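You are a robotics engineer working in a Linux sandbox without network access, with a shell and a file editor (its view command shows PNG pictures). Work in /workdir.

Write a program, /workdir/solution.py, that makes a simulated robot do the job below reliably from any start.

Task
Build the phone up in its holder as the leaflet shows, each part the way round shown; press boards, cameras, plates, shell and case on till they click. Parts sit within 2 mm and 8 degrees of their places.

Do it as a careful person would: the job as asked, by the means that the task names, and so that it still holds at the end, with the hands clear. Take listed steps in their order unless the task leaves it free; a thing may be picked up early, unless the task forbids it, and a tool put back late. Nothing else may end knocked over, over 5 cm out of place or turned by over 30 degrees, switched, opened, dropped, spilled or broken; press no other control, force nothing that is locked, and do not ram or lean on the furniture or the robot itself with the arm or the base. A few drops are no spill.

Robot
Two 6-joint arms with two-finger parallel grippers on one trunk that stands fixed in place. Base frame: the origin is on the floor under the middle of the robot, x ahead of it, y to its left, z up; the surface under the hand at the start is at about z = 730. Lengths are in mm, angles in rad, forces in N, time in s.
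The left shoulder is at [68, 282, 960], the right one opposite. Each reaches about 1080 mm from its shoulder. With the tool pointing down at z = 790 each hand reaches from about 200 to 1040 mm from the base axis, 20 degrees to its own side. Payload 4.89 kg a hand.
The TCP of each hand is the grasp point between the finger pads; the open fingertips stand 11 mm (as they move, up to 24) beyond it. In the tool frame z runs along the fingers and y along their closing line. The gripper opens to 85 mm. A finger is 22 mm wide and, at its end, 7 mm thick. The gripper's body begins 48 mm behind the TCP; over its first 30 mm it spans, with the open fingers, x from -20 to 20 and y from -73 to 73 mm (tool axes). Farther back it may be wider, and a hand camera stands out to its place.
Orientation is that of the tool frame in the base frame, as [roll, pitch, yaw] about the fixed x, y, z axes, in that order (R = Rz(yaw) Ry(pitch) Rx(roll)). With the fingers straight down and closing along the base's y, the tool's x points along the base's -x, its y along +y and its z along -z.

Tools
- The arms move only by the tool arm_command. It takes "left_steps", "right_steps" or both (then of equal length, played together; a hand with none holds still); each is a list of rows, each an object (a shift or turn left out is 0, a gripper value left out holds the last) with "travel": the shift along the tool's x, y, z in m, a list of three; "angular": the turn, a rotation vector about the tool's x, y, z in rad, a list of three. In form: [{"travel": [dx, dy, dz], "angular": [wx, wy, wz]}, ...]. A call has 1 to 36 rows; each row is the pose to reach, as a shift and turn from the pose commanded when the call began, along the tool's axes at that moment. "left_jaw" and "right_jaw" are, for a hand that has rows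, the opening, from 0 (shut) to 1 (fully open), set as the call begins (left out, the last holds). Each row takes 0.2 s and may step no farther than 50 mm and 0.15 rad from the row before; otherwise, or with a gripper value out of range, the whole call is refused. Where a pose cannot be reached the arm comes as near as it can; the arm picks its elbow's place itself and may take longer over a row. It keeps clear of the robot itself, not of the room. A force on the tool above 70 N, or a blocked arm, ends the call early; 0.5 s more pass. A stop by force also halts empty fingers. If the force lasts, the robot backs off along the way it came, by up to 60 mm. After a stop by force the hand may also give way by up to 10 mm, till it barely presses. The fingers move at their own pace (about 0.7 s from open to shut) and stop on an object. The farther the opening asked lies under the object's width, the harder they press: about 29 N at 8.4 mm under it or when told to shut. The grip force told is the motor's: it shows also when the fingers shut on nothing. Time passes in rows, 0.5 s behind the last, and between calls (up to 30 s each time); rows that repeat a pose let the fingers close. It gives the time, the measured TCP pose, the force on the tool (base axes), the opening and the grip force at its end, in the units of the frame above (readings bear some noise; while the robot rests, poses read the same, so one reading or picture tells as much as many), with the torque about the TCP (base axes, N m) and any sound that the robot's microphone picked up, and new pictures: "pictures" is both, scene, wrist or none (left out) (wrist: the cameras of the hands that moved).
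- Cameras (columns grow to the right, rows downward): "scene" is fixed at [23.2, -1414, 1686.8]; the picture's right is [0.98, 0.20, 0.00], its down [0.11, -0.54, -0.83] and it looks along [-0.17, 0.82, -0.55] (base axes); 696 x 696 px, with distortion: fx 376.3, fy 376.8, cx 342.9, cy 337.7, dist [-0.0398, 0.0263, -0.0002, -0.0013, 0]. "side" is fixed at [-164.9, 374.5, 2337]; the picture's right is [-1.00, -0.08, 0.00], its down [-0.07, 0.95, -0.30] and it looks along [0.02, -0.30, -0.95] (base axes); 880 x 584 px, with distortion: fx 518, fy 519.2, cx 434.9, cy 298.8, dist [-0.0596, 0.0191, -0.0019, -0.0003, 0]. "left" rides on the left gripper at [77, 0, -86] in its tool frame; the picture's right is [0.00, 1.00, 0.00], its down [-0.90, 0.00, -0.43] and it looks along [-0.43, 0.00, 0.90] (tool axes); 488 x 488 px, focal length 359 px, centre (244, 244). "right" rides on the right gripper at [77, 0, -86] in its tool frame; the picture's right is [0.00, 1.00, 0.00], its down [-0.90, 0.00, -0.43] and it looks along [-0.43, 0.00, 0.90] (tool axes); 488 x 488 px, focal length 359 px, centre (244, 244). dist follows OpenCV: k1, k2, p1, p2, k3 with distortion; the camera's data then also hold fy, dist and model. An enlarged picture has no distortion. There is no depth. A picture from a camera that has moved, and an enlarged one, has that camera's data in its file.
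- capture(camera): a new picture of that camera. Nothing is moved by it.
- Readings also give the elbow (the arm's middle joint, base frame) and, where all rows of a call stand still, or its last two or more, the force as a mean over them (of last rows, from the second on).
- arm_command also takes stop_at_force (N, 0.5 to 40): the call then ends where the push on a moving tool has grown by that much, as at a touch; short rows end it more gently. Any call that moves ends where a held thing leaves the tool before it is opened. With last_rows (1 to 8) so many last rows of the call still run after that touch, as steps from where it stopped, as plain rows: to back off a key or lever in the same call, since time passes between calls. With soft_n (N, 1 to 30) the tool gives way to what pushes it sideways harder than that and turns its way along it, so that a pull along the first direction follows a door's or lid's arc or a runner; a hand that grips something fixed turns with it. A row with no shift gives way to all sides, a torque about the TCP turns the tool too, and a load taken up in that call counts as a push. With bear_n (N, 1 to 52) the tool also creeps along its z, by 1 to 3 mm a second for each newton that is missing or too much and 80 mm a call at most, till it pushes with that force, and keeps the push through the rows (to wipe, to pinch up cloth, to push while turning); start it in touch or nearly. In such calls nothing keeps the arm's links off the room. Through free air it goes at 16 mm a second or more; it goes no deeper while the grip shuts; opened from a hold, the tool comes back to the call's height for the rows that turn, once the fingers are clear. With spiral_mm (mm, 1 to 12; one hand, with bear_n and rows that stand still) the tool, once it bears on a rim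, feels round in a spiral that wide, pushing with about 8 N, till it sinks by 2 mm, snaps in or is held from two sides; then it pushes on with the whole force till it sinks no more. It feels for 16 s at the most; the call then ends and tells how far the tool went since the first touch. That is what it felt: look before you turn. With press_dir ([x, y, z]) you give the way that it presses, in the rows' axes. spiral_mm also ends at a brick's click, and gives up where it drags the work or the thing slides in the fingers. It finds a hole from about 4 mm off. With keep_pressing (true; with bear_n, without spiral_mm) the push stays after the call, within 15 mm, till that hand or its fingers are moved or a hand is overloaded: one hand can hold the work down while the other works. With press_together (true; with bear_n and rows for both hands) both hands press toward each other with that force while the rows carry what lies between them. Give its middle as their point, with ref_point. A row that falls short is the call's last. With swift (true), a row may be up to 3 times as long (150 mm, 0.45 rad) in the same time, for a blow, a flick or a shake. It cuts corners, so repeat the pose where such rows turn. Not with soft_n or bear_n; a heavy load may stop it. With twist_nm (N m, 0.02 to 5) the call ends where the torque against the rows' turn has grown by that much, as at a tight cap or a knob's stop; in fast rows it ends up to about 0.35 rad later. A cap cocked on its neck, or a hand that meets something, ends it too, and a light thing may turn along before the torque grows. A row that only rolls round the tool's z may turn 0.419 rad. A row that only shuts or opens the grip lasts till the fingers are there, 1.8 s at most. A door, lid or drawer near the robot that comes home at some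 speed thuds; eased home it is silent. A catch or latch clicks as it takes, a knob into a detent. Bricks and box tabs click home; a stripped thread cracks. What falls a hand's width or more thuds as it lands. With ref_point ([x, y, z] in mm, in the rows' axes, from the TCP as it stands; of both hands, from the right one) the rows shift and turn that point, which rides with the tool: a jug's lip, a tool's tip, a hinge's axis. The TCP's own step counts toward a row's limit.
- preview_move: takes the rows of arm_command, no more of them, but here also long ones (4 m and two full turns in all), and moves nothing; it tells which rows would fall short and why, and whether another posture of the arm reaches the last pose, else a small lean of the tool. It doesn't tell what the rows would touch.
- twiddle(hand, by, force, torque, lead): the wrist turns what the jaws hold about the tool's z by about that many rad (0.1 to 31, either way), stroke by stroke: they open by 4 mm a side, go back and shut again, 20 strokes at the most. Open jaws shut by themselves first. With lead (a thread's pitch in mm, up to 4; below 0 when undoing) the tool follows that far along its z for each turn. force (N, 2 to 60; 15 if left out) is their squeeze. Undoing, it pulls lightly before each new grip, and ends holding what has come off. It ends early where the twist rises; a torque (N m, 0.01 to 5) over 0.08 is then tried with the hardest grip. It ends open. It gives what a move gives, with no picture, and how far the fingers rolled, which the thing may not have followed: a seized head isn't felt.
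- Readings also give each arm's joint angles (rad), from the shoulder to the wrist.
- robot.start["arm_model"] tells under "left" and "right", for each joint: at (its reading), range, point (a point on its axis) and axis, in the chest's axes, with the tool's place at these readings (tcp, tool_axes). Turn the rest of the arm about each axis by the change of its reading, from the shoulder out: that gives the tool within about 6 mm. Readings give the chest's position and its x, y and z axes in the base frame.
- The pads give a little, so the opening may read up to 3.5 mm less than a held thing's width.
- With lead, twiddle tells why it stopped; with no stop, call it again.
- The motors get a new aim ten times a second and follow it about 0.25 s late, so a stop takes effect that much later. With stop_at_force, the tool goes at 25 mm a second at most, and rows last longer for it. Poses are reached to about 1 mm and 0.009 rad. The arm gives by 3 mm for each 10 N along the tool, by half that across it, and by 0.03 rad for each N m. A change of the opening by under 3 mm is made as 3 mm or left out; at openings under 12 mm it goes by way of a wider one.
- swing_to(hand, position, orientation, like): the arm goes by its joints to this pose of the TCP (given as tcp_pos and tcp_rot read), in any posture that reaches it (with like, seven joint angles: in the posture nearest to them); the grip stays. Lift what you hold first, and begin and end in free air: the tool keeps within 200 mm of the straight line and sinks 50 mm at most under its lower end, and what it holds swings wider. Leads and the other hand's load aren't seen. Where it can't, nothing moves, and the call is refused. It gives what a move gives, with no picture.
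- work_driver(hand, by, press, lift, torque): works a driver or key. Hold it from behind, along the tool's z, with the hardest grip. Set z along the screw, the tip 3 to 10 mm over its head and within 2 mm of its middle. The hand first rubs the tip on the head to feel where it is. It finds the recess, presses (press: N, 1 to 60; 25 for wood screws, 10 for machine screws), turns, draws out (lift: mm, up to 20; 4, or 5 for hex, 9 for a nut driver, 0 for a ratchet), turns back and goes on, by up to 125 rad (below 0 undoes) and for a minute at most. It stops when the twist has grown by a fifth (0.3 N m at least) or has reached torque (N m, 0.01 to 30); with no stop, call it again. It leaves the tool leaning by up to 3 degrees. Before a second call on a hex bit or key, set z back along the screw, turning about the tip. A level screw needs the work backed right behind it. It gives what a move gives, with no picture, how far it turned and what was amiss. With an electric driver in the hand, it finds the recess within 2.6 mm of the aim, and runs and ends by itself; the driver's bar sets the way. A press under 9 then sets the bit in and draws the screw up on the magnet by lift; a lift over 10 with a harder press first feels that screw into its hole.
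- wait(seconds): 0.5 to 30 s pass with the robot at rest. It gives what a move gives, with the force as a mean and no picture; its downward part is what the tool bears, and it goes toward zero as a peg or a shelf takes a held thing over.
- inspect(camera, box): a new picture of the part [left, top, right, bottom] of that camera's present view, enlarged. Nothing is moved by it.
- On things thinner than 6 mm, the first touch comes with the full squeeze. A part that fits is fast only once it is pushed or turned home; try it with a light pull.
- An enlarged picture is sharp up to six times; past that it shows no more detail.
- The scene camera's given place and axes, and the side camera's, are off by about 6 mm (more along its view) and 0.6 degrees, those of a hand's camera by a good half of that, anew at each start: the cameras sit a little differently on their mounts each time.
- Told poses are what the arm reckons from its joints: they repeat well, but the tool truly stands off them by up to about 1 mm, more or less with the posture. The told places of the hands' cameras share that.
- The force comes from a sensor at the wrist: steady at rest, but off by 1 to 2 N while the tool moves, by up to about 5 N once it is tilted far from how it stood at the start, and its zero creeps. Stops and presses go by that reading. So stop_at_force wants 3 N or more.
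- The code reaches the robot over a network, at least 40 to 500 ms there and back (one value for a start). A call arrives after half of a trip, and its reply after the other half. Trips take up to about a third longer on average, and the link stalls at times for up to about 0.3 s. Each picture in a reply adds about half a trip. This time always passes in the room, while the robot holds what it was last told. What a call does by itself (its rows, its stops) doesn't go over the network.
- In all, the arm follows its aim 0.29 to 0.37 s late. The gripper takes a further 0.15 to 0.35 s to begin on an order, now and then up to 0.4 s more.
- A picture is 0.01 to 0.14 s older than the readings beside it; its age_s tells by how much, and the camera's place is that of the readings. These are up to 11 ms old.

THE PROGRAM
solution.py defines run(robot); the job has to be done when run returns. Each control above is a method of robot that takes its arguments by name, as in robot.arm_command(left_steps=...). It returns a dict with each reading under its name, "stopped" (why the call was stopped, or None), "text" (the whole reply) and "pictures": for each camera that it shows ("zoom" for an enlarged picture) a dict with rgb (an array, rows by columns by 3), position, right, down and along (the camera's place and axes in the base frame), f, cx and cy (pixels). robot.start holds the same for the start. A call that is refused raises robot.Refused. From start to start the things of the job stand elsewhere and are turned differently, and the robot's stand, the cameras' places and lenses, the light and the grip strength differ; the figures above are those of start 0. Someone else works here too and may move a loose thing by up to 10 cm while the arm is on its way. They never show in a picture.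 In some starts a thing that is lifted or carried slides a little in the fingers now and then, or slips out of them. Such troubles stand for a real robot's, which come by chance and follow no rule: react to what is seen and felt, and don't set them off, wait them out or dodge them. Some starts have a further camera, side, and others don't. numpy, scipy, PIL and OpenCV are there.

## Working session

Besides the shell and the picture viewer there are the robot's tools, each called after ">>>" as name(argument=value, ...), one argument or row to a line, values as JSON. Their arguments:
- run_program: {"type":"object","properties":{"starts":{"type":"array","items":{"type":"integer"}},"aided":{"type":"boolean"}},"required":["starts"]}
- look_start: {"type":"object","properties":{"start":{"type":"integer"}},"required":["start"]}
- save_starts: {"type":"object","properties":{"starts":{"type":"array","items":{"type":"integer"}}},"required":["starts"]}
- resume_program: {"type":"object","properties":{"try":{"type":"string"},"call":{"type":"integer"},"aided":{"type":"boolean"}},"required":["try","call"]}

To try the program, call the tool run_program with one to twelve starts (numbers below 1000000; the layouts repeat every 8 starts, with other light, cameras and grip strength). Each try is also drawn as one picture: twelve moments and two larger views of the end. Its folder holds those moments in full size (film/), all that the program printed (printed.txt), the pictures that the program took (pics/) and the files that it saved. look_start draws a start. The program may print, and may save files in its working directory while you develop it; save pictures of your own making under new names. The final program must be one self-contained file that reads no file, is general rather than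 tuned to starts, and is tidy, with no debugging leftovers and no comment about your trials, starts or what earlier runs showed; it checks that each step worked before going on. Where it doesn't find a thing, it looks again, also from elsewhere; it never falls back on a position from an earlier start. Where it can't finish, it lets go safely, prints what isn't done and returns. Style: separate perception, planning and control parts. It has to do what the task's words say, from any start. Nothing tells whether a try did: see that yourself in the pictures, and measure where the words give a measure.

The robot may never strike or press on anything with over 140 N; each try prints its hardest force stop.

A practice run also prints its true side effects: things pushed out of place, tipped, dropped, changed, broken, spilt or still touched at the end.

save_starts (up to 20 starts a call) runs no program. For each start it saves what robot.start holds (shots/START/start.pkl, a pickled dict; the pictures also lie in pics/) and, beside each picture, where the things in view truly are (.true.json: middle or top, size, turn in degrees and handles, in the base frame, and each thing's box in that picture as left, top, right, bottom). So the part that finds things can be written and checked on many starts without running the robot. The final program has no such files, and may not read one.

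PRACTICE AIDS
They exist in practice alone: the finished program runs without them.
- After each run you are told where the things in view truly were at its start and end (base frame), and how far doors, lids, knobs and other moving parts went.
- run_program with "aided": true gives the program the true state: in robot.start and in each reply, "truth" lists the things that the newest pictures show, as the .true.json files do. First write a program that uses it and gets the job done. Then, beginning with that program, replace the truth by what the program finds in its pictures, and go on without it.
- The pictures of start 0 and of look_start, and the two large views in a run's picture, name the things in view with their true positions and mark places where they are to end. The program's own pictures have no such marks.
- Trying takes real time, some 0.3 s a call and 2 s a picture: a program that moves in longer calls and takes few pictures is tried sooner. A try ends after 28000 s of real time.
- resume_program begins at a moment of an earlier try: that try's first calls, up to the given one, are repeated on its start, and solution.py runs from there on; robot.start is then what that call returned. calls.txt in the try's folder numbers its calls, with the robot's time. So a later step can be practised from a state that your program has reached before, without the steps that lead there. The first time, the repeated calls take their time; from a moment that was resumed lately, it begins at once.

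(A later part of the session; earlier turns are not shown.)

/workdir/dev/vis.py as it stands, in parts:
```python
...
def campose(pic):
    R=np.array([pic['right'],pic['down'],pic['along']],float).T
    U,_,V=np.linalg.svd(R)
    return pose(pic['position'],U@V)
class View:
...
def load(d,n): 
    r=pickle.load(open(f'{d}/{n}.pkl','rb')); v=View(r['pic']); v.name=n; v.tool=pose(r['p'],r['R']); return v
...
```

View /workdir/pics/a.png

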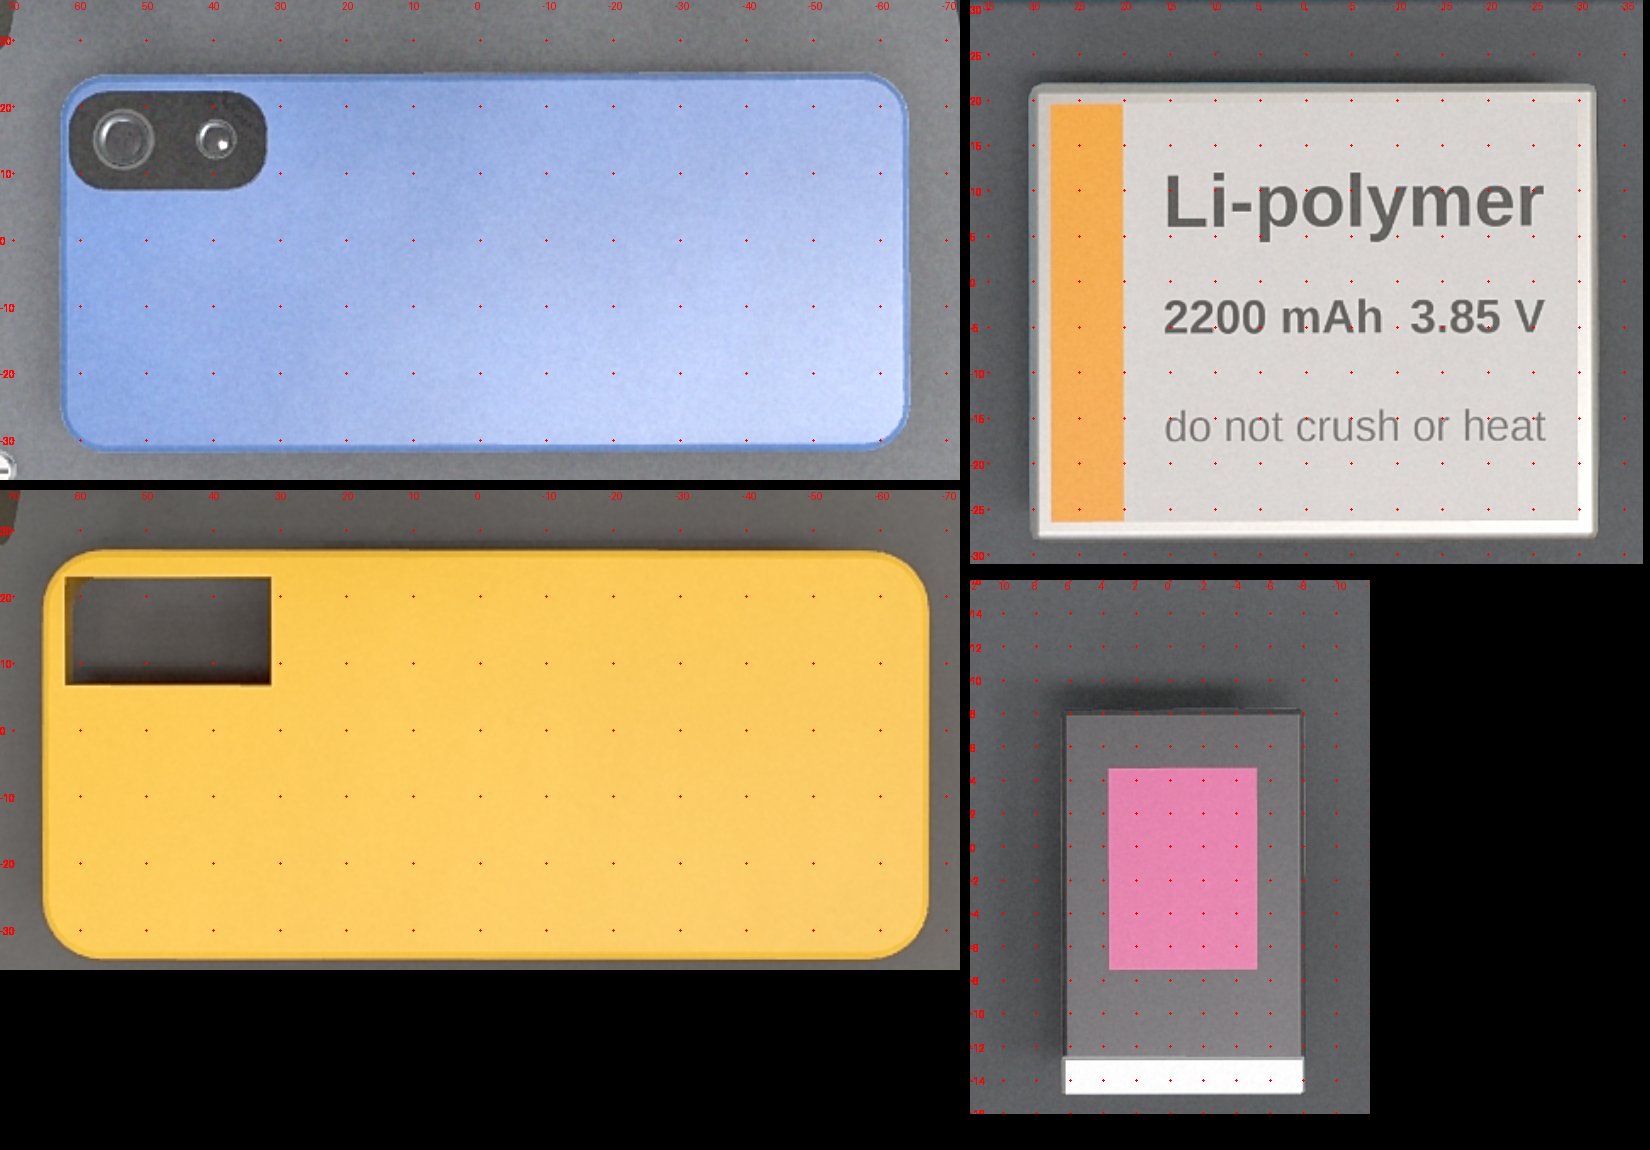

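```bash
cd /workdir/dev/src; cat > 00_geometry.py <<'EOF'
"""Builds the phone up in its holder, in the order of the leaflet.

Parts of this file: geometry, models (what the things look like and where they belong),
perception (finding things in the hand cameras' pictures), planning (grasps that clear the
surroundings), control (arm moves) and the job. Lengths are in mm, angles in rad, forces in N.
"""
from collections import namedtuple
from dataclasses import dataclass

import cv2
import numpy as np
from scipy.ndimage import gaussian_filter1d
from scipy.optimize import least_squares
from scipy.spatial.transform import Rotation

# ======================================================================================
# Geometry
# ======================================================================================

rad = np.radians
inv = np.linalg.inv
norm = np.linalg.norm
EX, EY, EZ = np.eye(3)


def pose(position=(0, 0, 0), rotation=None):
    T = np.eye(4)
    T[:3, 3] = position
    if rotation is not None:
        T[:3, :3] = rotation
    return T


def shift(x=0.0, y=0.0, z=0.0):
    return pose((x, y, z))


def turn(axis, angle):
    return pose(rotation=cv2.Rodrigues(np.asarray(axis, float) * angle)[0])


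def twist(x):
    """The pose of a six-vector: shift, then rotation vector."""
    return pose(x[:3], cv2.Rodrigues(np.array(x[3:6], float))[0])


def untwist(T):
    return np.r_[T[:3, 3], Rotation.from_matrix(T[:3, :3]).as_rotvec()]


def apply(T, points):
    return np.asarray(points, float) @ T[:3, :3].T + T[:3, 3]


def unit(v):
    return v / np.maximum(norm(v, axis=-1, keepdims=True), 1e-12)


def placed(T, position):
    """T's orientation at another position."""
    return pose(position, T[:3, :3])


def heading(T):
    return np.arctan2(T[1, 0], T[0, 0])


def tilt(T):
    return np.arccos(np.clip(T[2, 2], -1, 1))


def angle_between(A, B):
    return np.arccos(np.clip((np.trace(A[:3, :3].T @ B[:3, :3]) - 1) / 2, -1, 1))


def levelled(T):
    """T turned the least way so that the axis nearest to the vertical is vertical."""
    k = np.argmax(np.abs(T[2, :3]))
    up = T[:3, k] * np.sign(T[2, k])
    return placed(turn(unit(np.cross(up, EZ)), np.arccos(min(1.0, up[2]))) @ T, T[:3, 3])


def box_corners(low, high):
    return np.array([[x, y, z] for x in (low[0], high[0]) for y in (low[1], high[1])
                     for z in (low[2], high[2])], float)


EOF
cat > 10_models.py <<'EOF'
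# ======================================================================================
# Models
# ======================================================================================
# A thing's frame has its origin under its middle. For a phone part the right way round it is
# parallel to the chassis's frame: y towards the camera end, x away from the SIM slot, z up.

Prism = namedtuple('Prism', 'x y sx sy z0 z1 colour corner fillet traced', defaults=(0.0, 0.0, True))
Prism.__doc__ = 'An upright prism on a rounded rectangle; with z0 == z1, a mark on a face.'

BLACK, DARK, GREY, SILVER, WHITE = (38, 38, 38), (62, 62, 64), (125, 125, 125), (170, 168, 160), (200, 196, 186)
GREEN, BLUE, NAVY, RED = (38, 92, 55), (32, 68, 130), (80, 105, 165), (175, 50, 42)
ORANGE, COPPER, GOLD, YELLOW, PINK = (215, 125, 35), (180, 115, 50), (200, 155, 45), (215, 160, 35), (215, 85, 150)


def mark(x, y, sx, sy, z, colour, corner=0.0):
    return Prism(x, y, sx, sy, z, z, colour, corner)


def disc(x, y, diameter, z0, z1, colour, traced=True):
    return Prism(x, y, diameter, diameter, z0, z1, colour, diameter / 2, 0.0, traced)


LOOKS = {
    'main board': [
        Prism(0, 0, 34, 26, 0, 1.0, GREEN),
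        Prism(9.9, 4.4, 10, 11, 1.0, 2.0, BLACK, fillet=0.2),
        Prism(10.2, -7.5, 10.5, 7, 1.0, 2.8, ORANGE, fillet=0.3),
        Prism(-6.75, 0, 17.2, 22.7, 1.0, 3.0, SILVER, fillet=0.3)],
    'large camera': [
        Prism(0, 0, 14, 14, 0, 5.6, BLACK, fillet=0.4),
        disc(0, 0, 11.2, 5.6, 6.4, DARK)],
    'small camera': [
        Prism(0, 0, 10, 10, 0, 5.6, GOLD, fillet=0.4),
        disc(0, 0, 7.6, 5.6, 6.4, BLACK)],
    'earpiece': [
        Prism(0, 0, 15, 7, 0, 5, RED, fillet=0.8),
        mark(0, 0, 11.3, 4, 5, DARK)],
    'vibration motor': [
        Prism(0, 0, 13.6, 7, 0, 5.8, SILVER, fillet=0.8),
        mark(0, 0, 9.2, 5, 5.8, WHITE)],
    'charging board': [
        Prism(0, 0, 22, 19, 0, 1.0, BLUE),
        Prism(0, 6.3, 18, 4, 1.0, 3.5, BLACK, fillet=0.2),
        Prism(0, -5.6, 8.8, 7.5, 1.0, 4.0, SILVER, fillet=1.0)],
    'loudspeaker': [
        Prism(0, 0, 24.8, 18.8, 0, 6, BLACK, fillet=0.8),
        mark(0, 0, 18, 12, 6, SILVER),
        mark(0, 0, 15, 9, 6, DARK, 2)],
    'battery': [
        Prism(0, 0, 50.5, 62.5, 0, 6, SILVER, fillet=1.0),
        mark(0, 25, 46, 8, 6, ORANGE)],
    'board shield': [Prism(0, 0, 34, 26, 0, 1.0, SILVER, fillet=0.3)] + [
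        disc(5.5 * i, 5.0 * j, 2, 1.0, 1.0, BLACK) for i in (-2, -1, 0, 1, 2) for j in (-1.5, -0.5, 0.5, 1.5)],
    'antenna plate': [Prism(0, 0, 49, 18.8, 0, 1.0, WHITE, fillet=0.3)] + [
        mark(s * x, s * y, sx, sy, 1.0, COPPER) for s in (1, -1)
        for x, y, sx, sy in ((21.1, 0, 1.4, 12), (16.55, -6, 9.1, 1.4), (12, -1.5, 1.4, 9), (8, 3, 8, 1.4))],
    'rear shell': [
        Prism(0, 0, 57, 128, 0, 6, NAVY, 8, 0.8),
        mark(18.2, 47.8, 15, 30, 6, BLACK, 6)],
    'SIM carrier': [
        Prism(1.1, 0, 20.8, 14.6, 0, 1.8, DARK, fillet=0.2),
        Prism(-10.4, 0, 2.2, 14.6, 0, 1.8, SILVER, fillet=0.2),
        mark(2, 0, 12, 8.8, 1.8, PINK)],
    'bumper case': [
        Prism(0, 0, 61, 132, 0, 11, YELLOW, 10, 0.8),
        mark(18.6, 47.8, 16, 31, 11, BLACK)],
    'chassis': [
        Prism(0, 0, 57.2, 128.4, 2.0, 2.0, GREY, 8, traced=False),
        mark(18.66, 54.29, 2.4, 7.0, 1.9, GOLD),
        mark(18.66, 40.35, 2.2, 6.0, 1.9, GOLD),
        mark(18.66, 29.61, 6.0, 2.0, 1.9, GOLD),
        mark(0.0, 57.61, 8.0, 2.0, 1.9, GOLD),
        mark(-14.04, 20.07, 10.0, 4.0, 1.9, GOLD),
        mark(12.04, -50.88, 7.0, 3.0, 1.9, GOLD),
        mark(-13.04, -50.88, 12.0, 3.0, 1.9, GOLD),
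        mark(0.0, -11.04, 40.0, 50.0, 2.0, BLACK, 2),
        Prism(-7.1, 38.94, 34.8, 26.8, 4.5, 4.5, DARK, traced=False),
        mark(4.0, 38.94, 3.15, 14.15, 4.5, GOLD)],
}


EOF
cat > 20_perception.py <<'EOF'
# ======================================================================================
# Perception
# ======================================================================================

def rounded_rectangle(sx, sy, radius):
    if radius <= 0:
        return np.array([[sx, sy], [-sx, sy], [-sx, -sy], [sx, -sy]]) / 2
    arcs = [np.array([a * (sx / 2 - radius), b * (sy / 2 - radius)])
            + radius * np.array([np.cos(t), np.sin(t)])
            for k, (a, b) in enumerate(((1, 1), (-1, 1), (-1, -1), (1, -1)))
            for t in (k + np.linspace(0, 1, 6)) * np.pi / 2]
    return np.array(arcs)


def prism_edges(p, spacing):
    """Points on a prism's edges: place, direction, both faces' normals, outward direction, radius."""
    corner = max(p.corner - p.fillet, 0.0)
    hx, hy = p.sx / 2 - p.fillet - corner, p.sy / 2 - p.fillet - corner
    z0, z1 = p.z0 + p.fillet, p.z1 - p.fillet
    centre, rim, rows = np.array([p.x, p.y, 0.0]), [], []

    def spread(length, least):
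        count = max(least, round(length / spacing))
        return (np.arange(count) + 0.5) / count

    for k in range(4):
        n = turn(EZ, k * np.pi / 2)[:3, 0]
        t = np.cross(EZ, n)
        depth, half = (hx, hy) if k % 2 == 0 else (hy, hx)
        pivot = centre + depth * n + half * t
        if half > 0.9:
            rim += [(centre + (depth + corner) * n + (2 * u - 1) * (half - 0.3) * t, n) for u in spread(2 * half, 2)]
        if corner > 0:
            for a in spread(corner * np.pi / 2, 1) * np.pi / 2:
                m = np.cos(a) * n + np.sin(a) * t
                rim.append((pivot + corner * m, m))
        elif z1 - z0 > 2.5:
            rows += [(pivot + (z0 + u * (z1 - z0)) * EZ, EZ, n, t, n + t) for u in spread(z1 - z0, 2)]
    for point, n in rim:
        t = np.cross(EZ, n)
        if p.z0 == p.z1:
            rows.append((point + p.z1 * EZ, t, EZ, -EZ, n))
        else:
            rows += [(point + z1 * EZ, t, EZ, n, n + EZ), (point + z0 * EZ, t, -EZ, n, n - EZ)]
    return np.array(rows).reshape(-1, 5, 3)


class Shape:
    """A thing's looks: which edges and colours a camera sees of it."""

    def __init__(self, prisms):
        self.prisms = prisms
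        self.hulls = []
        for p in prisms:
            ring = rounded_rectangle(p.sx, p.sy, max(p.corner, p.fillet)) + (p.x, p.y)
            self.hulls.append(np.vstack([np.c_[ring, np.full(len(ring), z)] for z in (p.z0, p.z1)]))
        points = np.vstack(self.hulls)
        self.low, self.high = points.min(0), points.max(0)
        self.size, self.middle = self.high - self.low, (self.low + self.high) / 2
        self.radius = norm(self.size) / 2
        self.corners = box_corners(self.low, self.high)
        spacing = np.clip(self.radius / 14, 0.9, 2.5)
        found = [(k, prism_edges(p, spacing)) for k, p in enumerate(prisms) if p.traced]
        self.edges = np.concatenate([rows for _, rows in found])
        self.owner = np.concatenate([np.full(len(rows), k + 1) for k, rows in found])
        self.fillet = np.array([0.0] + [p.fillet for p in prisms])[self.owner]
        self.tints = tint(np.array([(0, 0, 0)] + [p.colour for p in prisms], np.float32))

    def paint(self, view, T):
        """A label image of the thing in that view: each pixel's prism, counted from 1."""
        eye = apply(inv(T), view.eye)
        labels = np.zeros(view.rgb.shape[:2], np.uint8)
        order = range(len(self.prisms))
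        if eye[2] < self.prisms[0].z1:
            order = [k for k in reversed(order) if self.prisms[k].z1 > self.prisms[k].z0]
        for k in order:
            hull = cv2.convexHull(np.round(view.project(apply(T, self.hulls[k])) * 16).astype(np.int32))
            cv2.fillConvexPoly(labels, hull, k + 1, shift=4)
        return labels

    def outline(self, view, T, labels=None):
        """The visible edge points and their outward directions (own frame), and their indices."""
        place, along, first, second, out = self.edges.transpose(1, 0, 2)
        sight = unit(place - apply(inv(T), view.eye))
        across = unit(np.cross(along, sight))
        across *= np.sign((across * out).sum(1))[:, None]
        points = place + self.fillet[:, None] * across
        keep = (((first * sight).sum(1) < 0) != ((second * sight).sum(1) < 0)) & (np.abs((along * sight).sum(1)) < 0.9)
        labels = self.paint(view, T) if labels is None else labels
        pixels = view.project(apply(T, points))
        step = 2 * unit(view.project(apply(T, points + 0.1 * across)) - pixels)
        behind = pick_pixels(labels, pixels + step)
        keep &= pick_pixels(labels, pixels - step - self.fillet[:, None] * step) == self.owner
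        keep &= (behind != self.owner) & np.any(self.tints[behind] != self.tints[self.owner], axis=1)
        keep &= pick_pixels(view.clear, pixels) > 0
        return points[keep], along[keep], np.flatnonzero(keep)


def pick_pixels(image, pixels):
    """The image's values at these pixels; 0 outside."""
    u, v = np.round(pixels).astype(int).T
    inside = (u >= 0) & (v >= 0) & (u < image.shape[1]) & (v < image.shape[0])
    return image[v * inside, u * inside] * inside


def tint(rgb):
    """Colour as log brightness and two hues that hardly depend on the light."""
    r, g, b = np.moveaxis(rgb, -1, 0)
    total = r + g + b + 45
    return np.stack([np.log(total), 4 * (r - g) / total, 2.4 * (r + g - 2 * b) / total], -1).astype(np.float32)


class View:
    """A hand camera's picture with the camera's place."""

    def __init__(self, picture, mount):
        self.rgb = np.asarray(picture['rgb'])
        u, _, v = np.linalg.svd(np.array([picture['right'], picture['down'], picture['along']], float).T)
        self.told = pose(picture['position'], u @ v)
        self.f = float(picture['f'])
        self.centre = np.array([picture['cx'], picture['cy']], float) - 0.5
        self.tint = tint(self.rgb.astype(np.float32))
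        self.clear = np.zeros(self.rgb.shape[:2], np.uint8)
        self.clear[4:-4, 4:-4] = 1
        self.fields = {}
        self.remount(mount)

    def remount(self, mount):
        self.pose = self.told @ mount
        self.eye, self.inverse = self.pose[:3, 3], inv(self.pose)

    def project(self, points):
        q = apply(self.inverse, points)
        return q[..., :2] / np.maximum(q[..., 2:], 1.0) * self.f + self.centre

    def ray(self, pixel):
        return unit(self.pose[:3, :3] @ np.r_[(pixel - self.centre) / self.f, 1.0])

    def ground(self, pixel, z):
        ray = self.ray(np.asarray(pixel, float))
        return self.eye + ray * (z - self.eye[2]) / ray[2]

    def scale(self, point):
        """Pixels per mm at that point."""
        return self.f / max(apply(self.inverse, point)[2], 1.0)

    def hide(self, points):
        """Leaves out what lies behind the convex body with these corners."""
        cv2.fillConvexPoly(self.clear, cv2.convexHull(np.round(self.project(points)).astype(np.int32)), 0)

    def field(self, step):
        """Edge direction (as a doubled angle) and tint on a grid of that many pixels."""
        if step not in self.fields:
            smooth = cv2.GaussianBlur(self.tint, (0, 0), max(0.8, 0.4 * step))
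            gx, gy = (cv2.Sobel(smooth, cv2.CV_32F, *d, scale=max(2, step) / 8) for d in ((1, 0), (0, 1)))
            double = np.dstack([(gx * gx - gy * gy).sum(2), (2 * gx * gy).sum(2)])
            double /= (gx * gx + gy * gy).sum(2)[..., None] + 0.07 ** 2
            double = cv2.GaussianBlur(double, (0, 0), 0.5 * step)
            self.fields[step] = np.ascontiguousarray(np.dstack([double, smooth])[::step, ::step].transpose(2, 0, 1))
        return self.fields[step]


def tint_agreement(seen, expected):
    """1 where the tints (first axis) are alike, falling to 0."""
    gap = ((seen[0] - expected[0]) / 0.9) ** 2 + ((seen[1] - expected[1]) ** 2 + (seen[2] - expected[2]) ** 2) / 0.55 ** 2
    return np.exp(-gap)


def face_samples(shape, view, labels, count=48):
    """Pixels inside the thing's faces, with the tint to expect and a weight that favours small faces."""
    x, y, w, h = cv2.boundingRect(labels)
    patch = cv2.copyMakeBorder(labels[y:y + h, x:x + w], 1, 1, 1, 1, cv2.BORDER_CONSTANT) if w else labels[:1, :1] * 0
    square = np.ones((3, 3), np.uint8)
    v, u = np.nonzero((patch > 0) & (cv2.erode(patch, square) == cv2.dilate(patch, square)))
    pixels, tints = np.c_[u + x - 1, v + y - 1], shape.tints[patch[v, u]]
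    visible = pick_pixels(view.clear, pixels) > 0
    pixels, tints = pixels[visible], tints[visible]
    if len(pixels) < 4:
        return np.zeros((0, 2)), np.zeros((0, 3))
    _, group, sizes = np.unique(tints[:, 0], return_inverse=True, return_counts=True)
    order = np.argsort(group, kind='stable')
    weight = np.cumsum(sizes[group[order]] ** -0.5)
    chosen = order[np.searchsorted(weight, (np.arange(count) + 0.5) / count * weight[-1])]
    return pixels[chosen], tints[chosen]


def match_map(shape, view, T, reach, step):
    """How well the thing, posed so, matches the picture at each shift of up to reach grid steps."""
    labels = shape.paint(view, T)
    points, along, _ = shape.outline(view, T, labels)
    inner, tints = face_samples(shape, view, labels)
    if len(points) < 8 or not len(inner):
        return np.zeros((2 * reach + 1,) * 2)
    few = slice(None, None, len(points) // 90 + 1)
    pixels = view.project(apply(T, points[few]))
    tx, ty = unit(view.project(apply(T, points[few] + 0.1 * along[few])) - pixels).T
    key = (step, reach)
    if key not in view.fields:
        padded = np.pad(view.field(step), ((0, 0), (reach, reach + 1), (reach, reach + 1)))
        view.fields[key] = np.lib.stride_tricks.sliding_window_view(padded, (2 * reach + 1,) * 2, axis=(1, 2))
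    windows = view.fields[key]
    u, v = np.round(pixels / step).astype(int).T
    edges = np.tensordot(np.array([ty * ty - tx * tx, -2 * tx * ty], np.float32), windows[:2, v, u], 2) / len(u)
    u, v = np.round(inner / step).astype(int).T
    return edges + tint_agreement(windows[2:, v, u], tints.T[..., None, None]).mean(0)


def best_shift(shape, view, T, reach_mm, cell_mm):
    """The best match near T: its score and the pixel where the thing's middle then lies."""
    middle = apply(T, shape.middle)
    scale = view.scale(middle)
    step = max(1, round(cell_mm * scale))
    reach = int(np.ceil(reach_mm * scale / step))
    scores = match_map(shape, view, T, reach, step)
    v, u = np.unravel_index(scores.argmax(), scores.shape)
    return scores[v, u], view.project(middle) + (np.array([u, v]) - reach) * step


def edge_profiles(view, pixels, normals, reach):
    """Edge strength across each model edge, at steps of half a pixel."""
    offsets = np.arange(-reach - 3, reach + 3.01, 0.5)
    along = np.c_[normals[:, 1], -normals[:, 0]]
    profile = 0
    for side in (-2.0, -0.7, 0.7, 2.0):
        at = ((pixels + side * along)[:, None] + offsets[:, None] * normals[:, None]).astype(np.float32)
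        profile = profile + cv2.remap(view.tint, at[..., 0], at[..., 1], cv2.INTER_LINEAR,
                                      borderMode=cv2.BORDER_REPLICATE) / 4
    slope = norm(2 * gaussian_filter1d(profile, 2.0, axis=1, order=1), axis=2)
    return offsets[5:-5], slope[:, 5:-5]


def trace(shape, view, T, reach):
    """Matches the model's edge points to the picture's edges within reach pixels.

    Gives the points (own frame), the pixels found, the edges' normals and a weight from 0 to 1.
    """
    points, along, _ = shape.outline(view, T)
    if not len(points):
        return points, np.zeros((0, 2)), np.zeros((0, 2)), np.zeros(0)
    pixels = view.project(apply(T, points))
    tangent = unit(view.project(apply(T, points + 0.1 * along)) - pixels)
    normals = np.c_[-tangent[:, 1], tangent[:, 0]]
    offsets, slope = edge_profiles(view, pixels, normals, np.ceil(reach))
    left, mid, right = slope[:, :-2], slope[:, 1:-1], slope[:, 2:]
    strength = mid ** 2 / (mid ** 2 + 0.03 ** 2) * ((mid >= left) & (mid > right))
    best = (strength * mid ** 0.4 * np.exp(-(offsets[1:-1] / reach) ** 2)).argmax(1)
    at = np.arange(len(best)), best
    bend = np.minimum(left[at] - 2 * mid[at] + right[at], -1e-9)
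    offset = offsets[1:-1][best] + np.clip(0.25 * (left[at] - right[at]) / bend, -0.5, 0.5)
    return points, pixels + offset[:, None] * normals, normals, strength[at]


def refine(shape, views, T, reaches=(8, 5, 3, 2), prior=None):
    """Moves T till the model's edges lie on the pictures' edges.

    The prior is a pose and a 6 x 6 weight matrix for deviations from it, in the thing's frame.
    """
    for reach in reaches:
        traced = [(view, *trace(shape, view, T, reach)) for view in views]
        for _ in range(3):
            H, g = np.diag([0.5] * 3 + [0.5 * shape.radius ** 2] * 3), np.zeros(6)
            for view, points, found, normals, weight in traced:
                M = view.inverse @ T
                q = apply(M, points)
                miss = ((found - view.project(apply(T, points))) * normals).sum(1)
                pull = np.c_[normals, -(normals * q[:, :2]).sum(1) / q[:, 2]] * view.f / q[:, 2:] @ M[:3, :3]
                J = np.c_[pull, np.cross(points, pull)]
                w = 0.3 * weight / (1 + (miss / (0.35 * reach)) ** 2)
                H, g = H + (J.T * w) @ J, g + J.T @ (w * miss)
            if prior is not None:
                H, g = H + prior[1], g + prior[1] @ untwist(inv(T) @ prior[0])
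            T = T @ twist(np.linalg.solve(H, g))
    return T


def support(shape, views, T):
    """From 0 to 1: the share of the model's edges that the pictures show, and how alike the colours are."""
    edges, tints = [np.zeros(0)], [np.zeros(0)]
    for view in views:
        points, found, _, weight = trace(shape, view, T, 2)
        edges.append(weight * np.exp(-(norm(found - view.project(apply(T, points)), axis=1) / 1.5) ** 2))
        pixels, expected = face_samples(shape, view, shape.paint(view, T), 120)
        u, v = pixels.astype(int).T
        tints.append(tint_agreement(view.tint[v, u].T, expected.T))
    edges, tints = np.concatenate(edges), np.concatenate(tints)
    return edges.sum() / max(len(edges), 12), tints.sum() / max(len(tints), 1)


def meeting_point(views, pixels):
    """The point nearest to the rays through these pixels, and by how much they miss it."""
    across = [np.eye(3) - np.outer(r, r) for r in (v.ray(p) for v, p in zip(views, pixels))]
    point = np.linalg.solve(sum(across), sum(A @ v.eye for A, v in zip(across, views)))
    return point, max(norm(A @ (point - v.eye)) for A, v in zip(across, views))


def centred(shape, T, point):
    """T shifted so that the thing's middle lies at that point."""
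    return placed(T, point - T[:3, :3] @ shape.middle)


SHAPES = {name: Shape(prisms) for name, prisms in LOOKS.items()}


def calibrate(views, chassis):
    """How the camera sits on its mount, and the chassis's pose, from views of the empty chassis."""
    shape, fits = SHAPES['chassis'], []
    for view in views:
        _, pixel = best_shift(shape, view, chassis, 12, 0.6)
        depth = norm(apply(chassis, shape.middle) - view.eye)
        fits.append(refine(shape, [view], centred(shape, chassis, view.eye + depth * view.ray(pixel)), (4, 3, 2)))
    mount = np.zeros(6)
    for _ in range(2):
        traced = [trace(shape, view, T, 2) for view, T in zip(views, fits)]

        def misses(x):
            rows = [mount_weight * x[:6], [300 * x[9], 300 * x[10]]]
            for k, (view, (points, found, normals, weight)) in enumerate(zip(views, traced)):
                wobble = x[12 + 6 * k:18 + 6 * k]
                view.remount(twist(x[:6]) @ twist(wobble))
                miss = ((view.project(apply(chassis @ twist(x[6:12]), points)) - found) * normals).sum(1)
                rows += [miss * weight, wobble_weight * wobble]
            return np.concatenate(rows)

        mount_weight, wobble_weight = np.repeat([0.15, 80], 3), np.repeat([3, 1200], 3)
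        size = np.tile(np.repeat([1, 0.01], 3), 2 + len(views))
        x = least_squares(misses, np.r_[mount, np.zeros(6 + 6 * len(views))], x_scale=size, loss='soft_l1').x
        misses(x)
        mount, chassis = x[:6], levelled(chassis @ twist(x[6:12]))
        fits = [refine(shape, [view], chassis, (3, 2)) for view in views]
    quality = min(support(shape, [view], T)[0] for view, T in zip(views, fits))
    for view in views:
        view.remount(twist(mount))
    return twist(mount), chassis, quality


EOF
cd ..; cat > lib.py <<'EOF'
import glob, os, pickle, time, sys
_d=os.path.dirname(os.path.abspath(__file__))
for _f in sorted(glob.glob(_d+'/src/[0-9]*.py')): exec(compile(open(_f).read(),_f,'exec'))
np.set_printoptions(precision=2,suppress=True,linewidth=170)
def ld(s,n,m=np.eye(4),run='005'): return View(pickle.load(open(f'{_d}/../runs/{run}_start{s}/{n}.pkl','rb'))['pic'],m)
def overlay(view,items,gain=True,rot=True):
    a=view.rgb.astype(float)
    if gain: a=np.clip(a/np.percentile(a,99.7),0,1)**0.75*255
    a=np.ascontiguousarray(a.astype(np.uint8)); a[view.clear==0]//=2
    for sh,T in items:
        for p in view.project(apply(T,sh.outline(view,T)[0])): cv2.circle(a,tuple(np.round(p*16).astype(int)),14,(0,255,0),-1,cv2.LINE_AA,4)
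    return a[::-1,::-1].copy() if rot else a
def sheet(ims,cols,out,size=None):
    if size: ims=[cv2.resize(i,(size,size),interpolation=cv2.INTER_AREA) for i in ims]
    ims=ims+[ims[0]*0]*(-len(ims)%cols)
    cv2.imwrite(f'{_d}/../pics/{out}.png',np.vstack([np.hstack(ims[i:i+cols]) for i in range(0,len(ims),cols)])[...,::-1])
EOF
cat > t_cal.py <<'EOF'
from lib import *
out={}
for s in range(8,16):
    for h in 'lr':
        t=time.time()
        V=[ld(s,f'{h}cal{k}') for k in range(4)]
        m,C,q=calibrate(V,shift(580,0,750))
        x=untwist(m); print(s,h,x[:3],np.degrees(x[3:]),C[:3,3],'%.2f q %.2f'%(np.degrees(heading(C)),q),'%.1fs'%(time.time()-t))
        out[s,h]=(m,C)
pickle.dump(out,open('cal.pkl','wb'))
EOF
python3 t_cal.py
```

```text
8 l [-2.2   0.44 -0.92] [ 0.14 -0.   -0.02] [580.47   0.27 750.42] 0.01 q 0.91 0.4s
8 r [ 0.3   2.08 -1.  ] [-0.29  0.19 -0.07] [579.55   0.32 751.88] 0.22 q 0.95 0.4s
9 l [-0.98  2.06 -3.78] [ 0.27  0.29 -0.02] [579.38  -0.69 749.94] 0.00 q 0.95 0.4s
9 r [1.11 3.48 1.93] [-0.04 -0.05 -0.12] [580.02  -0.21 751.33] 0.09 q 0.95 0.4s
10 l [-1.94  1.36  0.65] [-0.01  0.22 -0.11] [579.03   0.08 750.07] 0.10 q 0.93 0.3s
10 r [-0.86  2.47  4.38] [-0.16  0.02 -0.28] [580.04  -0.32 751.55] 0.11 q 0.93 0.4s
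11 l [-1.79 -2.15 -4.95] [-0.03 -0.01  0.27] [580.54   0.68 749.63] 0.18 q 0.91 0.4s
11 r [-0.25  1.73  0.77] [-0.04 -0.08 -0.03] [579.77   0.24 751.37] 0.13 q 0.95 0.3s
12 l [-0.6  -0.   -2.74] [-0.35  0.36  0.08] [578.9    0.14 750.04] 0.21 q 0.93 0.3s
12 r [ 3.51 -0.04  3.88] [-0.3   0.18  0.04] [579.49  -0.39 751.22] 0.05 q 0.91 0.4s
13 l [-3.62  3.36  0.27] [-0.19 -0.04  0.02] [579.07  -0.18 750.  ] -0.05 q 0.89 0.4s
13 r [-0.49  0.03  2.79] [-0.26 -0.15 -0.21] [580.3    0.07 751.88] -0.09 q 0.93 0.4s
14 l [-1.96  0.01 -1.18] [-0.41  0.57 -0.43] [579.02  -1.98 751.06] 0.12 q 0.44 0.4s
14 r [ 0.62 -0.87  2.78] [ 0.08  0.46 -0.05] [580.45   0.21 751.46] -0.08 q 0.94 0.3s
15 l [-0.52  2.   -4.83] [-0.27  0.33  0.16] [579.56  -0.77 750.27] -0.04 q 0.91 0.3s
15 r [-0.17 -1.78  3.02] [-0.3  -0.02  0.05] [580.5   -0.54 751.9 ] -0.18 q 0.94 0.4s
```

```bash
cd /workdir/dev; python3 - <<'EOF'
from lib import *
V=[ld(14,f'lcal{k}') for k in range(4)]
sh=SHAPES['chassis']; C=shift(580,0,750); ims=[]
for v in V:
    sc,px=best_shift(sh,v,C,12,0.6); d=norm(apply(C,sh.middle)-v.eye)
    T0=centred(sh,C,v.eye+d*v.ray(px)); T=refine(sh,[v],T0,(4,3,2))
    print(sc,T0[:3,3],untwist(T),support(sh,[v],T)); ims.append(overlay(v,[(sh,T)]))
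sheet(ims,4,'a')
EOF
```

```text
1.132204 [577.71  -1.71 749.99] [577.67  -1.87 750.95   0.    -0.03  -0.  ] (np.float64(0.43270709145897074), np.float64(0.8133997488796012))
1.1040434 [578.59  -1.71 749.01] [578.53  -1.8  749.31  -0.01   0.04  -0.01] (np.float64(0.4798239801387055), np.float64(0.7408196799908182))
1.1010509 [579.43  -1.03 750.49] [578.92  -0.39 751.8    0.01   0.03  -0.01] (np.float64(0.4614626097783365), np.float64(0.6985490779125636))
1.0878688 [578.95  -2.98 748.53] [579.36  -1.88 745.99   0.01   0.06  -0.  ] (np.float64(0.5070153923429689), np.float64(0.7406551040483464))
```

View /workdir/pics/a.png

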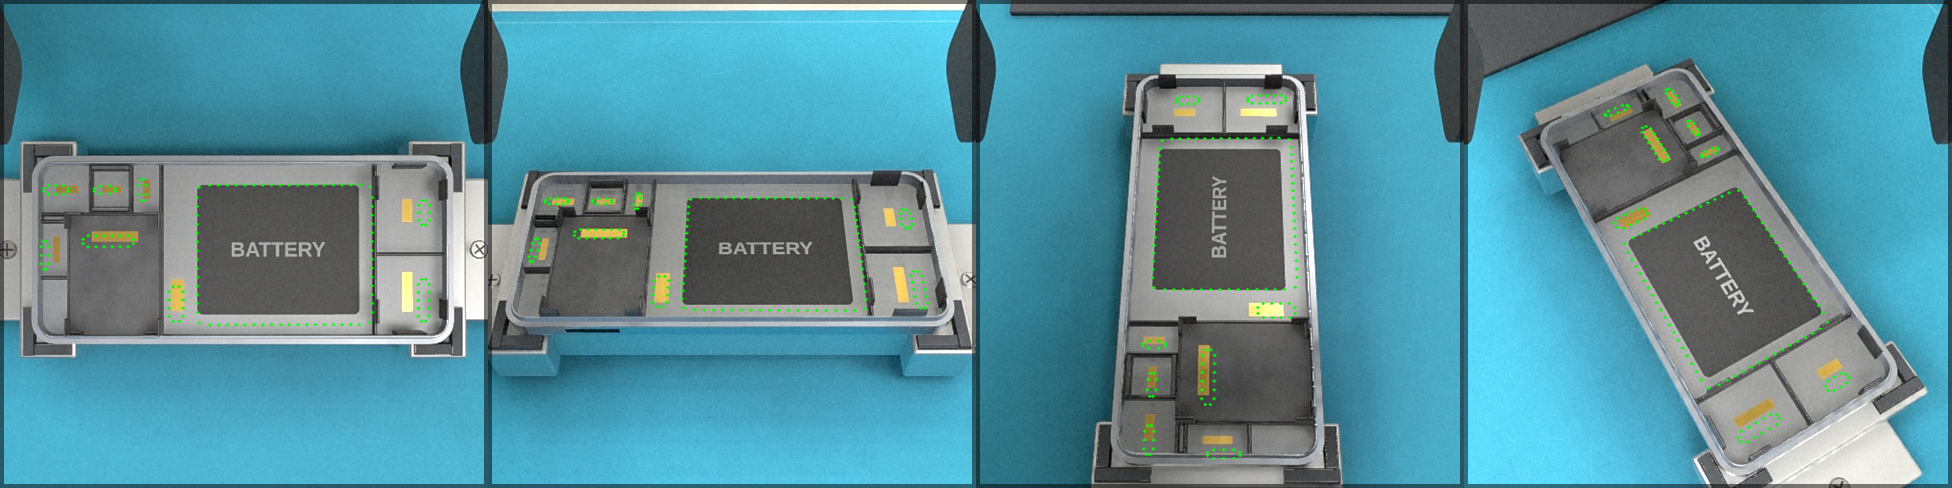

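```bash
cd /workdir/dev; python3 - <<'EOF'
import re
p='src/20_perception.py'; s=open(p).read()
old=s[s.index("    for view in views:\n        _, pixel = best_shift(shape, view, chassis, 12"):s.index("    mount = np.zeros(6)\n")]
new='''    middle = apply(chassis, shape.middle)
    for view in views:
        guesses = [shift(*(deeper * unit(middle - view.eye))) @ chassis for deeper in range(-24, 25, 4)]
        fits.append(refine(shape, [view], best_matches(shape, view, guesses, 14, 0.6)[0][1], (4, 3, 2)))
'''
s=s.replace(old,new)
s=s.replace('''SHAPES = {name''','''def best_matches(shape, view, guesses, reach_mm, cell_mm):
    """Each guess shifted across the view to where it matches best: scores and poses, the best first."""
    matches = []
    for T in guesses:
        score, pixel = best_shift(shape, view, T, reach_mm, cell_mm)
        distance = norm(apply(T, shape.middle) - view.eye)
        matches.append((score, centred(shape, T, view.eye + distance * view.ray(pixel))))
    return sorted(matches, key=lambda match: -match[0])


SHAPES = {name''')
s=s.replace("np.repeat([0.15, 80], 3)","np.array([0.15, 0.15, 0.05, 80, 80, 80])")
open(p,'w').write(s)
EOF
python3 t_cal.py
```

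```text
8 l [-2.2   0.44 -0.93] [ 0.14 -0.   -0.02] [580.47   0.27 750.43] 0.01 q 0.91 0.8s
8 r [ 0.3   2.08 -1.01] [-0.28  0.19 -0.07] [579.55   0.32 751.9 ] 0.22 q 0.95 0.8s
9 l [-0.97  2.08 -3.82] [ 0.27  0.29 -0.02] [579.38  -0.69 749.99] 0.00 q 0.95 0.8s
9 r [1.11 3.47 1.95] [-0.04 -0.05 -0.12] [580.02  -0.21 751.3 ] 0.09 q 0.95 0.8s
10 l [-1.95  1.36  0.66] [-0.01  0.22 -0.11] [579.03   0.08 750.06] 0.10 q 0.93 0.7s
10 r [-0.87  2.23  4.63] [-0.2   0.03 -0.23] [579.99  -0.32 751.37] 0.07 q 0.93 0.8s
11 l [-1.79 -2.13 -5.01] [-0.03 -0.01  0.27] [580.55   0.68 749.69] 0.17 q 0.91 0.8s
11 r [-0.25  1.72  0.78] [-0.04 -0.08 -0.03] [579.77   0.24 751.36] 0.13 q 0.95 0.8s
12 l [-0.6   0.01 -2.78] [-0.35  0.36  0.08] [578.9    0.14 750.07] 0.21 q 0.93 0.8s
12 r [ 3.51 -0.05  3.92] [-0.3   0.18  0.04] [579.49  -0.39 751.18] 0.05 q 0.91 0.7s
13 l [-3.62  3.35  0.27] [-0.19 -0.04  0.02] [579.07  -0.18 750.  ] -0.05 q 0.89 0.8s
13 r [-0.49  0.01  2.82] [-0.27 -0.15 -0.21] [580.3    0.07 751.85] -0.09 q 0.93 0.8s
14 l [ -1.76   1.39 -14.27] [ 0.09  0.33 -0.06] [580.12  -1.25 749.66] -0.05 q 0.93 0.9s
14 r [ 0.62 -0.89  2.81] [ 0.08  0.46 -0.06] [580.45   0.21 751.43] -0.08 q 0.94 0.7s
15 l [-0.51  2.02 -4.88] [-0.27  0.33  0.16] [579.57  -0.77 750.32] -0.04 q 0.91 0.8s
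15 r [-0.17 -1.8   3.06] [-0.3  -0.02  0.05] [580.5   -0.54 751.86] -0.18 q 0.94 0.7s
```

```bash
cd /workdir/dev; python3 - <<'EOF'
from lib import *
cal=pickle.load(open('cal.pkl','rb')); sh=SHAPES['chassis']
for (s,h),(m,C) in cal.items():
    o=[]
    for n in ['wide','cal0','cal1','cal2','cal3']:
        v=ld(s,h+n,m); T=refine(sh,[v],C,(3,2,2,2)); d=(inv(v.pose)@T)[:3,3]-(inv(v.pose)@C)[:3,3]; o.append(d)
    print(s,h,*o)
EOF
```

```text
8 l [-0.11 -0.28  1.92] [ 0.02 -0.09  0.3 ] [-0.   -0.03 -0.16] [ 0.07 -0.01  0.13] [-0.08  0.12  0.01]
8 r [-0.01  0.07  0.87] [0.03 0.02 0.1 ] [0.02 0.1  0.06] [ 0.03 -0.06 -0.13] [-0.08 -0.06 -0.14]
9 l [0.3  0.23 1.54] [ 0.24 -0.03 -0.  ] [-0.16  0.03 -0.08] [ 0.01 -0.07  0.26] [-0.06  0.07 -0.16]
9 r [0.23 0.48 0.99] [-0.04 -0.04 -0.03] [-0.06 -0.03 -0.04] [-0.    0.17 -0.24] [ 0.11 -0.1   0.24]
10 l [0.1  0.09 1.14] [-0.07  0.03 -0.07] [-0.03 -0.03  0.12] [ 0.   -0.09  0.12] [ 0.1   0.08 -0.15]
10 r [-0.18 -0.09  1.63] [-0.09  0.03 -0.21] [ 0.28 -0.05  0.08] [-0.03 -0.02  0.03] [-0.11  0.04  0.08]
11 l [ 0.27 -0.76  1.94] [-0.    0.09 -0.51] [ 0.07 -0.1   0.22] [-0.11  0.12 -0.01] [ 0.02 -0.12  0.43]
11 r [ 0.1  -0.23  0.5 ] [ 0.02  0.02 -0.09] [0.06 0.07 0.05] [ 0.02 -0.09  0.03] [-0.09 -0.   -0.09]
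12 l [-0.01 -0.28  2.37] [ 0.12 -0.03  0.06] [-0.09 -0.06 -0.06] [0.02 0.03 0.07] [-0.06  0.04  0.12]
12 r [-0.01  0.08  3.03] [ 0.06 -0.07  0.21] [-0.15  0.   -0.24] [-0.06 -0.02  0.32] [ 0.12  0.06 -0.02]
13 l [-0.15 -0.26  2.9 ] [0.18 0.03 0.18] [ 0.01  0.13 -0.  ] [-0.12 -0.05  0.17] [-0.05 -0.15  0.09]
13 r [ 0.21 -0.28  2.21] [-0.1   0.05  0.02] [0.13 0.04 0.09] [ 0.04  0.02 -0.09] [-0.08 -0.13  0.11]
14 l [0.03 0.18 2.12] [-0.01 -0.    0.01] [ 0.12  0.09 -0.04] [-0.06  0.01  0.03] [-0.05 -0.11  0.11]
14 r [-0.08 -0.18  1.12] [ 0.1  -0.01  0.08] [ 0.11  0.16 -0.17] [-0.08 -0.17  0.05] [-0.13  0.02 -0.02]
15 l [-0.11 -0.04  3.13] [ 0.05 -0.01  0.11] [-0.05 -0.01 -0.07] [ 0.01 -0.02  0.13] [-0.01  0.02  0.19]
15 r [-0.13 -0.4   1.24] [-0.04  0.03 -0.15] [ 0.01 -0.12  0.15] [ 0.04  0.1  -0.03] [-0.   -0.02  0.01]
```

```bash
cd /workdir/dev; python3 - <<'EOF'
p='src/20_perception.py'; s=open(p).read()
s=s.replace('''        self.tint = tint(self.rgb.astype(np.float32))
''','''        self.tint = tint(self.rgb.astype(np.float32))
        self.channels = self.rgb.astype(np.float32) @ OPPONENT.T
''')
s=s.replace('''def tint(rgb):
    """Colour as log brightness and two hues that hardly depend on the light."""
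    r, g, b = np.moveaxis(rgb, -1, 0)
    total = r + g + b + 45
    return np.stack([np.log(total), 4 * (r - g) / total, 2.4 * (r + g - 2 * b) / total], -1).astype(np.float32)
''','''OPPONENT = np.array([[1, 1, 1], [4, -4, 0], [2.4, 2.4, -4.8]], np.float32)
DARK_FLOOR = 45


def tint(rgb):
    """Colour as log brightness and two hues that hardly depend on the light."""
    channels = rgb @ OPPONENT.T
    total = channels[..., :1] + DARK_FLOOR
    return np.concatenate([np.log(total), channels[..., 1:] / total], -1)
''')
s=s.replace("cv2.remap(view.tint, at","cv2.remap(view.channels, at")
s=s.replace('''    slope = norm(2 * gaussian_filter1d(profile, 2.0, axis=1, order=1), axis=2)
''','''    slope = norm(2 * gaussian_filter1d(profile, 2.0, axis=1, order=1) * (1, 0.7, 0.7), axis=2)
    slope /= profile[..., 0].mean(1, keepdims=True) + DARK_FLOOR
''')
open(p,'w').write(s)
EOF
python3 t_cal.py; python3 - <<'EOF'
import sys; sys.path.insert(0,'/workdir/dev')
from lib import *
cal=pickle.load(open('cal.pkl','rb')); sh=SHAPES['chassis']; o=[]
for (s,h),(m,C) in cal.items():
    v=ld(s,h+'wide',m); T=refine(sh,[v],C,(3,2,2,2)); d=(inv(v.pose)@T)[:3,3]-(inv(v.pose)@C)[:3,3]; o.append(d[2])
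print(np.array(o))
EOF
```

```text
8 l [-2.37  0.33 -0.81] [ 0.11  0.05 -0.07] [580.46   0.27 750.45] 0.06 q 0.95 0.8s
8 r [ 0.34  2.02 -1.01] [-0.3   0.18 -0.01] [579.55   0.32 751.9 ] 0.16 q 0.97 0.8s
9 l [-1.05  2.07 -3.81] [ 0.27  0.31 -0.05] [579.37  -0.69 749.99] 0.04 q 0.95 0.8s
9 r [1.06 3.52 1.93] [-0.03 -0.04 -0.12] [580.03  -0.21 751.32] 0.09 q 0.96 0.8s
10 l [-2.08  1.31  0.72] [-0.03  0.26 -0.15] [579.03   0.09 750.06] 0.15 q 0.93 0.7s
10 r [-0.91  2.22  4.66] [-0.21  0.04 -0.26] [579.99  -0.32 751.39] 0.10 q 0.92 0.8s
11 l [-1.96 -2.17 -4.92] [-0.05  0.04  0.24] [580.54   0.68 749.7 ] 0.21 q 0.95 0.7s
11 r [-0.29  1.77  0.78] [-0.02 -0.07 -0.02] [579.77   0.24 751.35] 0.12 q 0.96 0.7s
12 l [-0.74 -0.1  -2.67] [-0.38  0.4   0.07] [578.9    0.14 750.08] 0.22 q 0.94 0.8s
12 r [ 3.45 -0.15  4.06] [-0.33  0.19 -0.02] [579.49  -0.39 751.18] 0.11 q 0.95 0.8s
13 l [-3.87  3.26  0.42] [-0.22  0.03 -0.04] [579.06  -0.18 750.  ] 0.03 q 0.95 0.8s
13 r [-0.56 -0.01  2.9 ] [-0.27 -0.13 -0.29] [580.3    0.07 751.87] -0.01 q 0.95 0.8s
14 l [ -1.84   1.35 -14.23] [ 0.08  0.35 -0.05] [580.11  -1.25 749.67] -0.06 q 0.96 0.9s
14 r [ 0.59 -0.91  2.8 ] [ 0.07  0.46 -0.05] [580.45   0.21 751.46] -0.09 q 0.96 0.7s
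15 l [-0.7   1.94 -4.75] [-0.29  0.38  0.13] [579.56  -0.77 750.33] -0.01 q 0.95 0.8s
15 r [-0.22 -1.8   3.07] [-0.3  -0.    0.03] [580.5   -0.54 751.88] -0.16 q 0.96 0.8s
[1.   0.73 1.49 1.   0.72 1.21 1.25 0.41 1.62 1.89 1.59 1.46 1.55 0.88 2.18 0.95]
```

```bash
cd /workdir/dev; python3 - <<'EOF'
from lib import *
sh=SHAPES['chassis']
V=[ld(3,'c%02d'%k,run='004') for k in range(12)]
m,C,q=calibrate(V,shift(580,0,750)); print(untwist(m),C[:3,3],q)
for k in range(14):
    v=ld(3,'c%02d'%k,m,run='004'); T=refine(sh,[v],C,(3,2,2,2)); print(k,(inv(v.pose)@T)[:3,3]-(inv(v.pose)@C)[:3,3],end=' ')
EOF
```

```text
[-3.17 -1.67 -2.01 -0.01  0.    0.  ] [581.72   0.76 749.91] 0.9259569921661074
0 [ 0.02 -0.04  0.08] 1 [ 0.08 -0.26 -0.07] 2 [ 0.02  0.1  -0.24] 3 [-0.04 -0.02  0.13] 4 [-0.02  0.01 -0.04] 5 [-0.01  0.08  0.11] 6 [-0.06  0.1   0.23] 7 [-0.09  0.12 -0.02] 8 [-0.03  0.03  0.  ] 9 [-0.01 -0.17  0.  ] 10 [-0.11 -0.09  0.03] 11 [0.33 0.09 0.12] 12 [0.06 0.26 0.16] 13 [0.14 0.26 0.43] 
```

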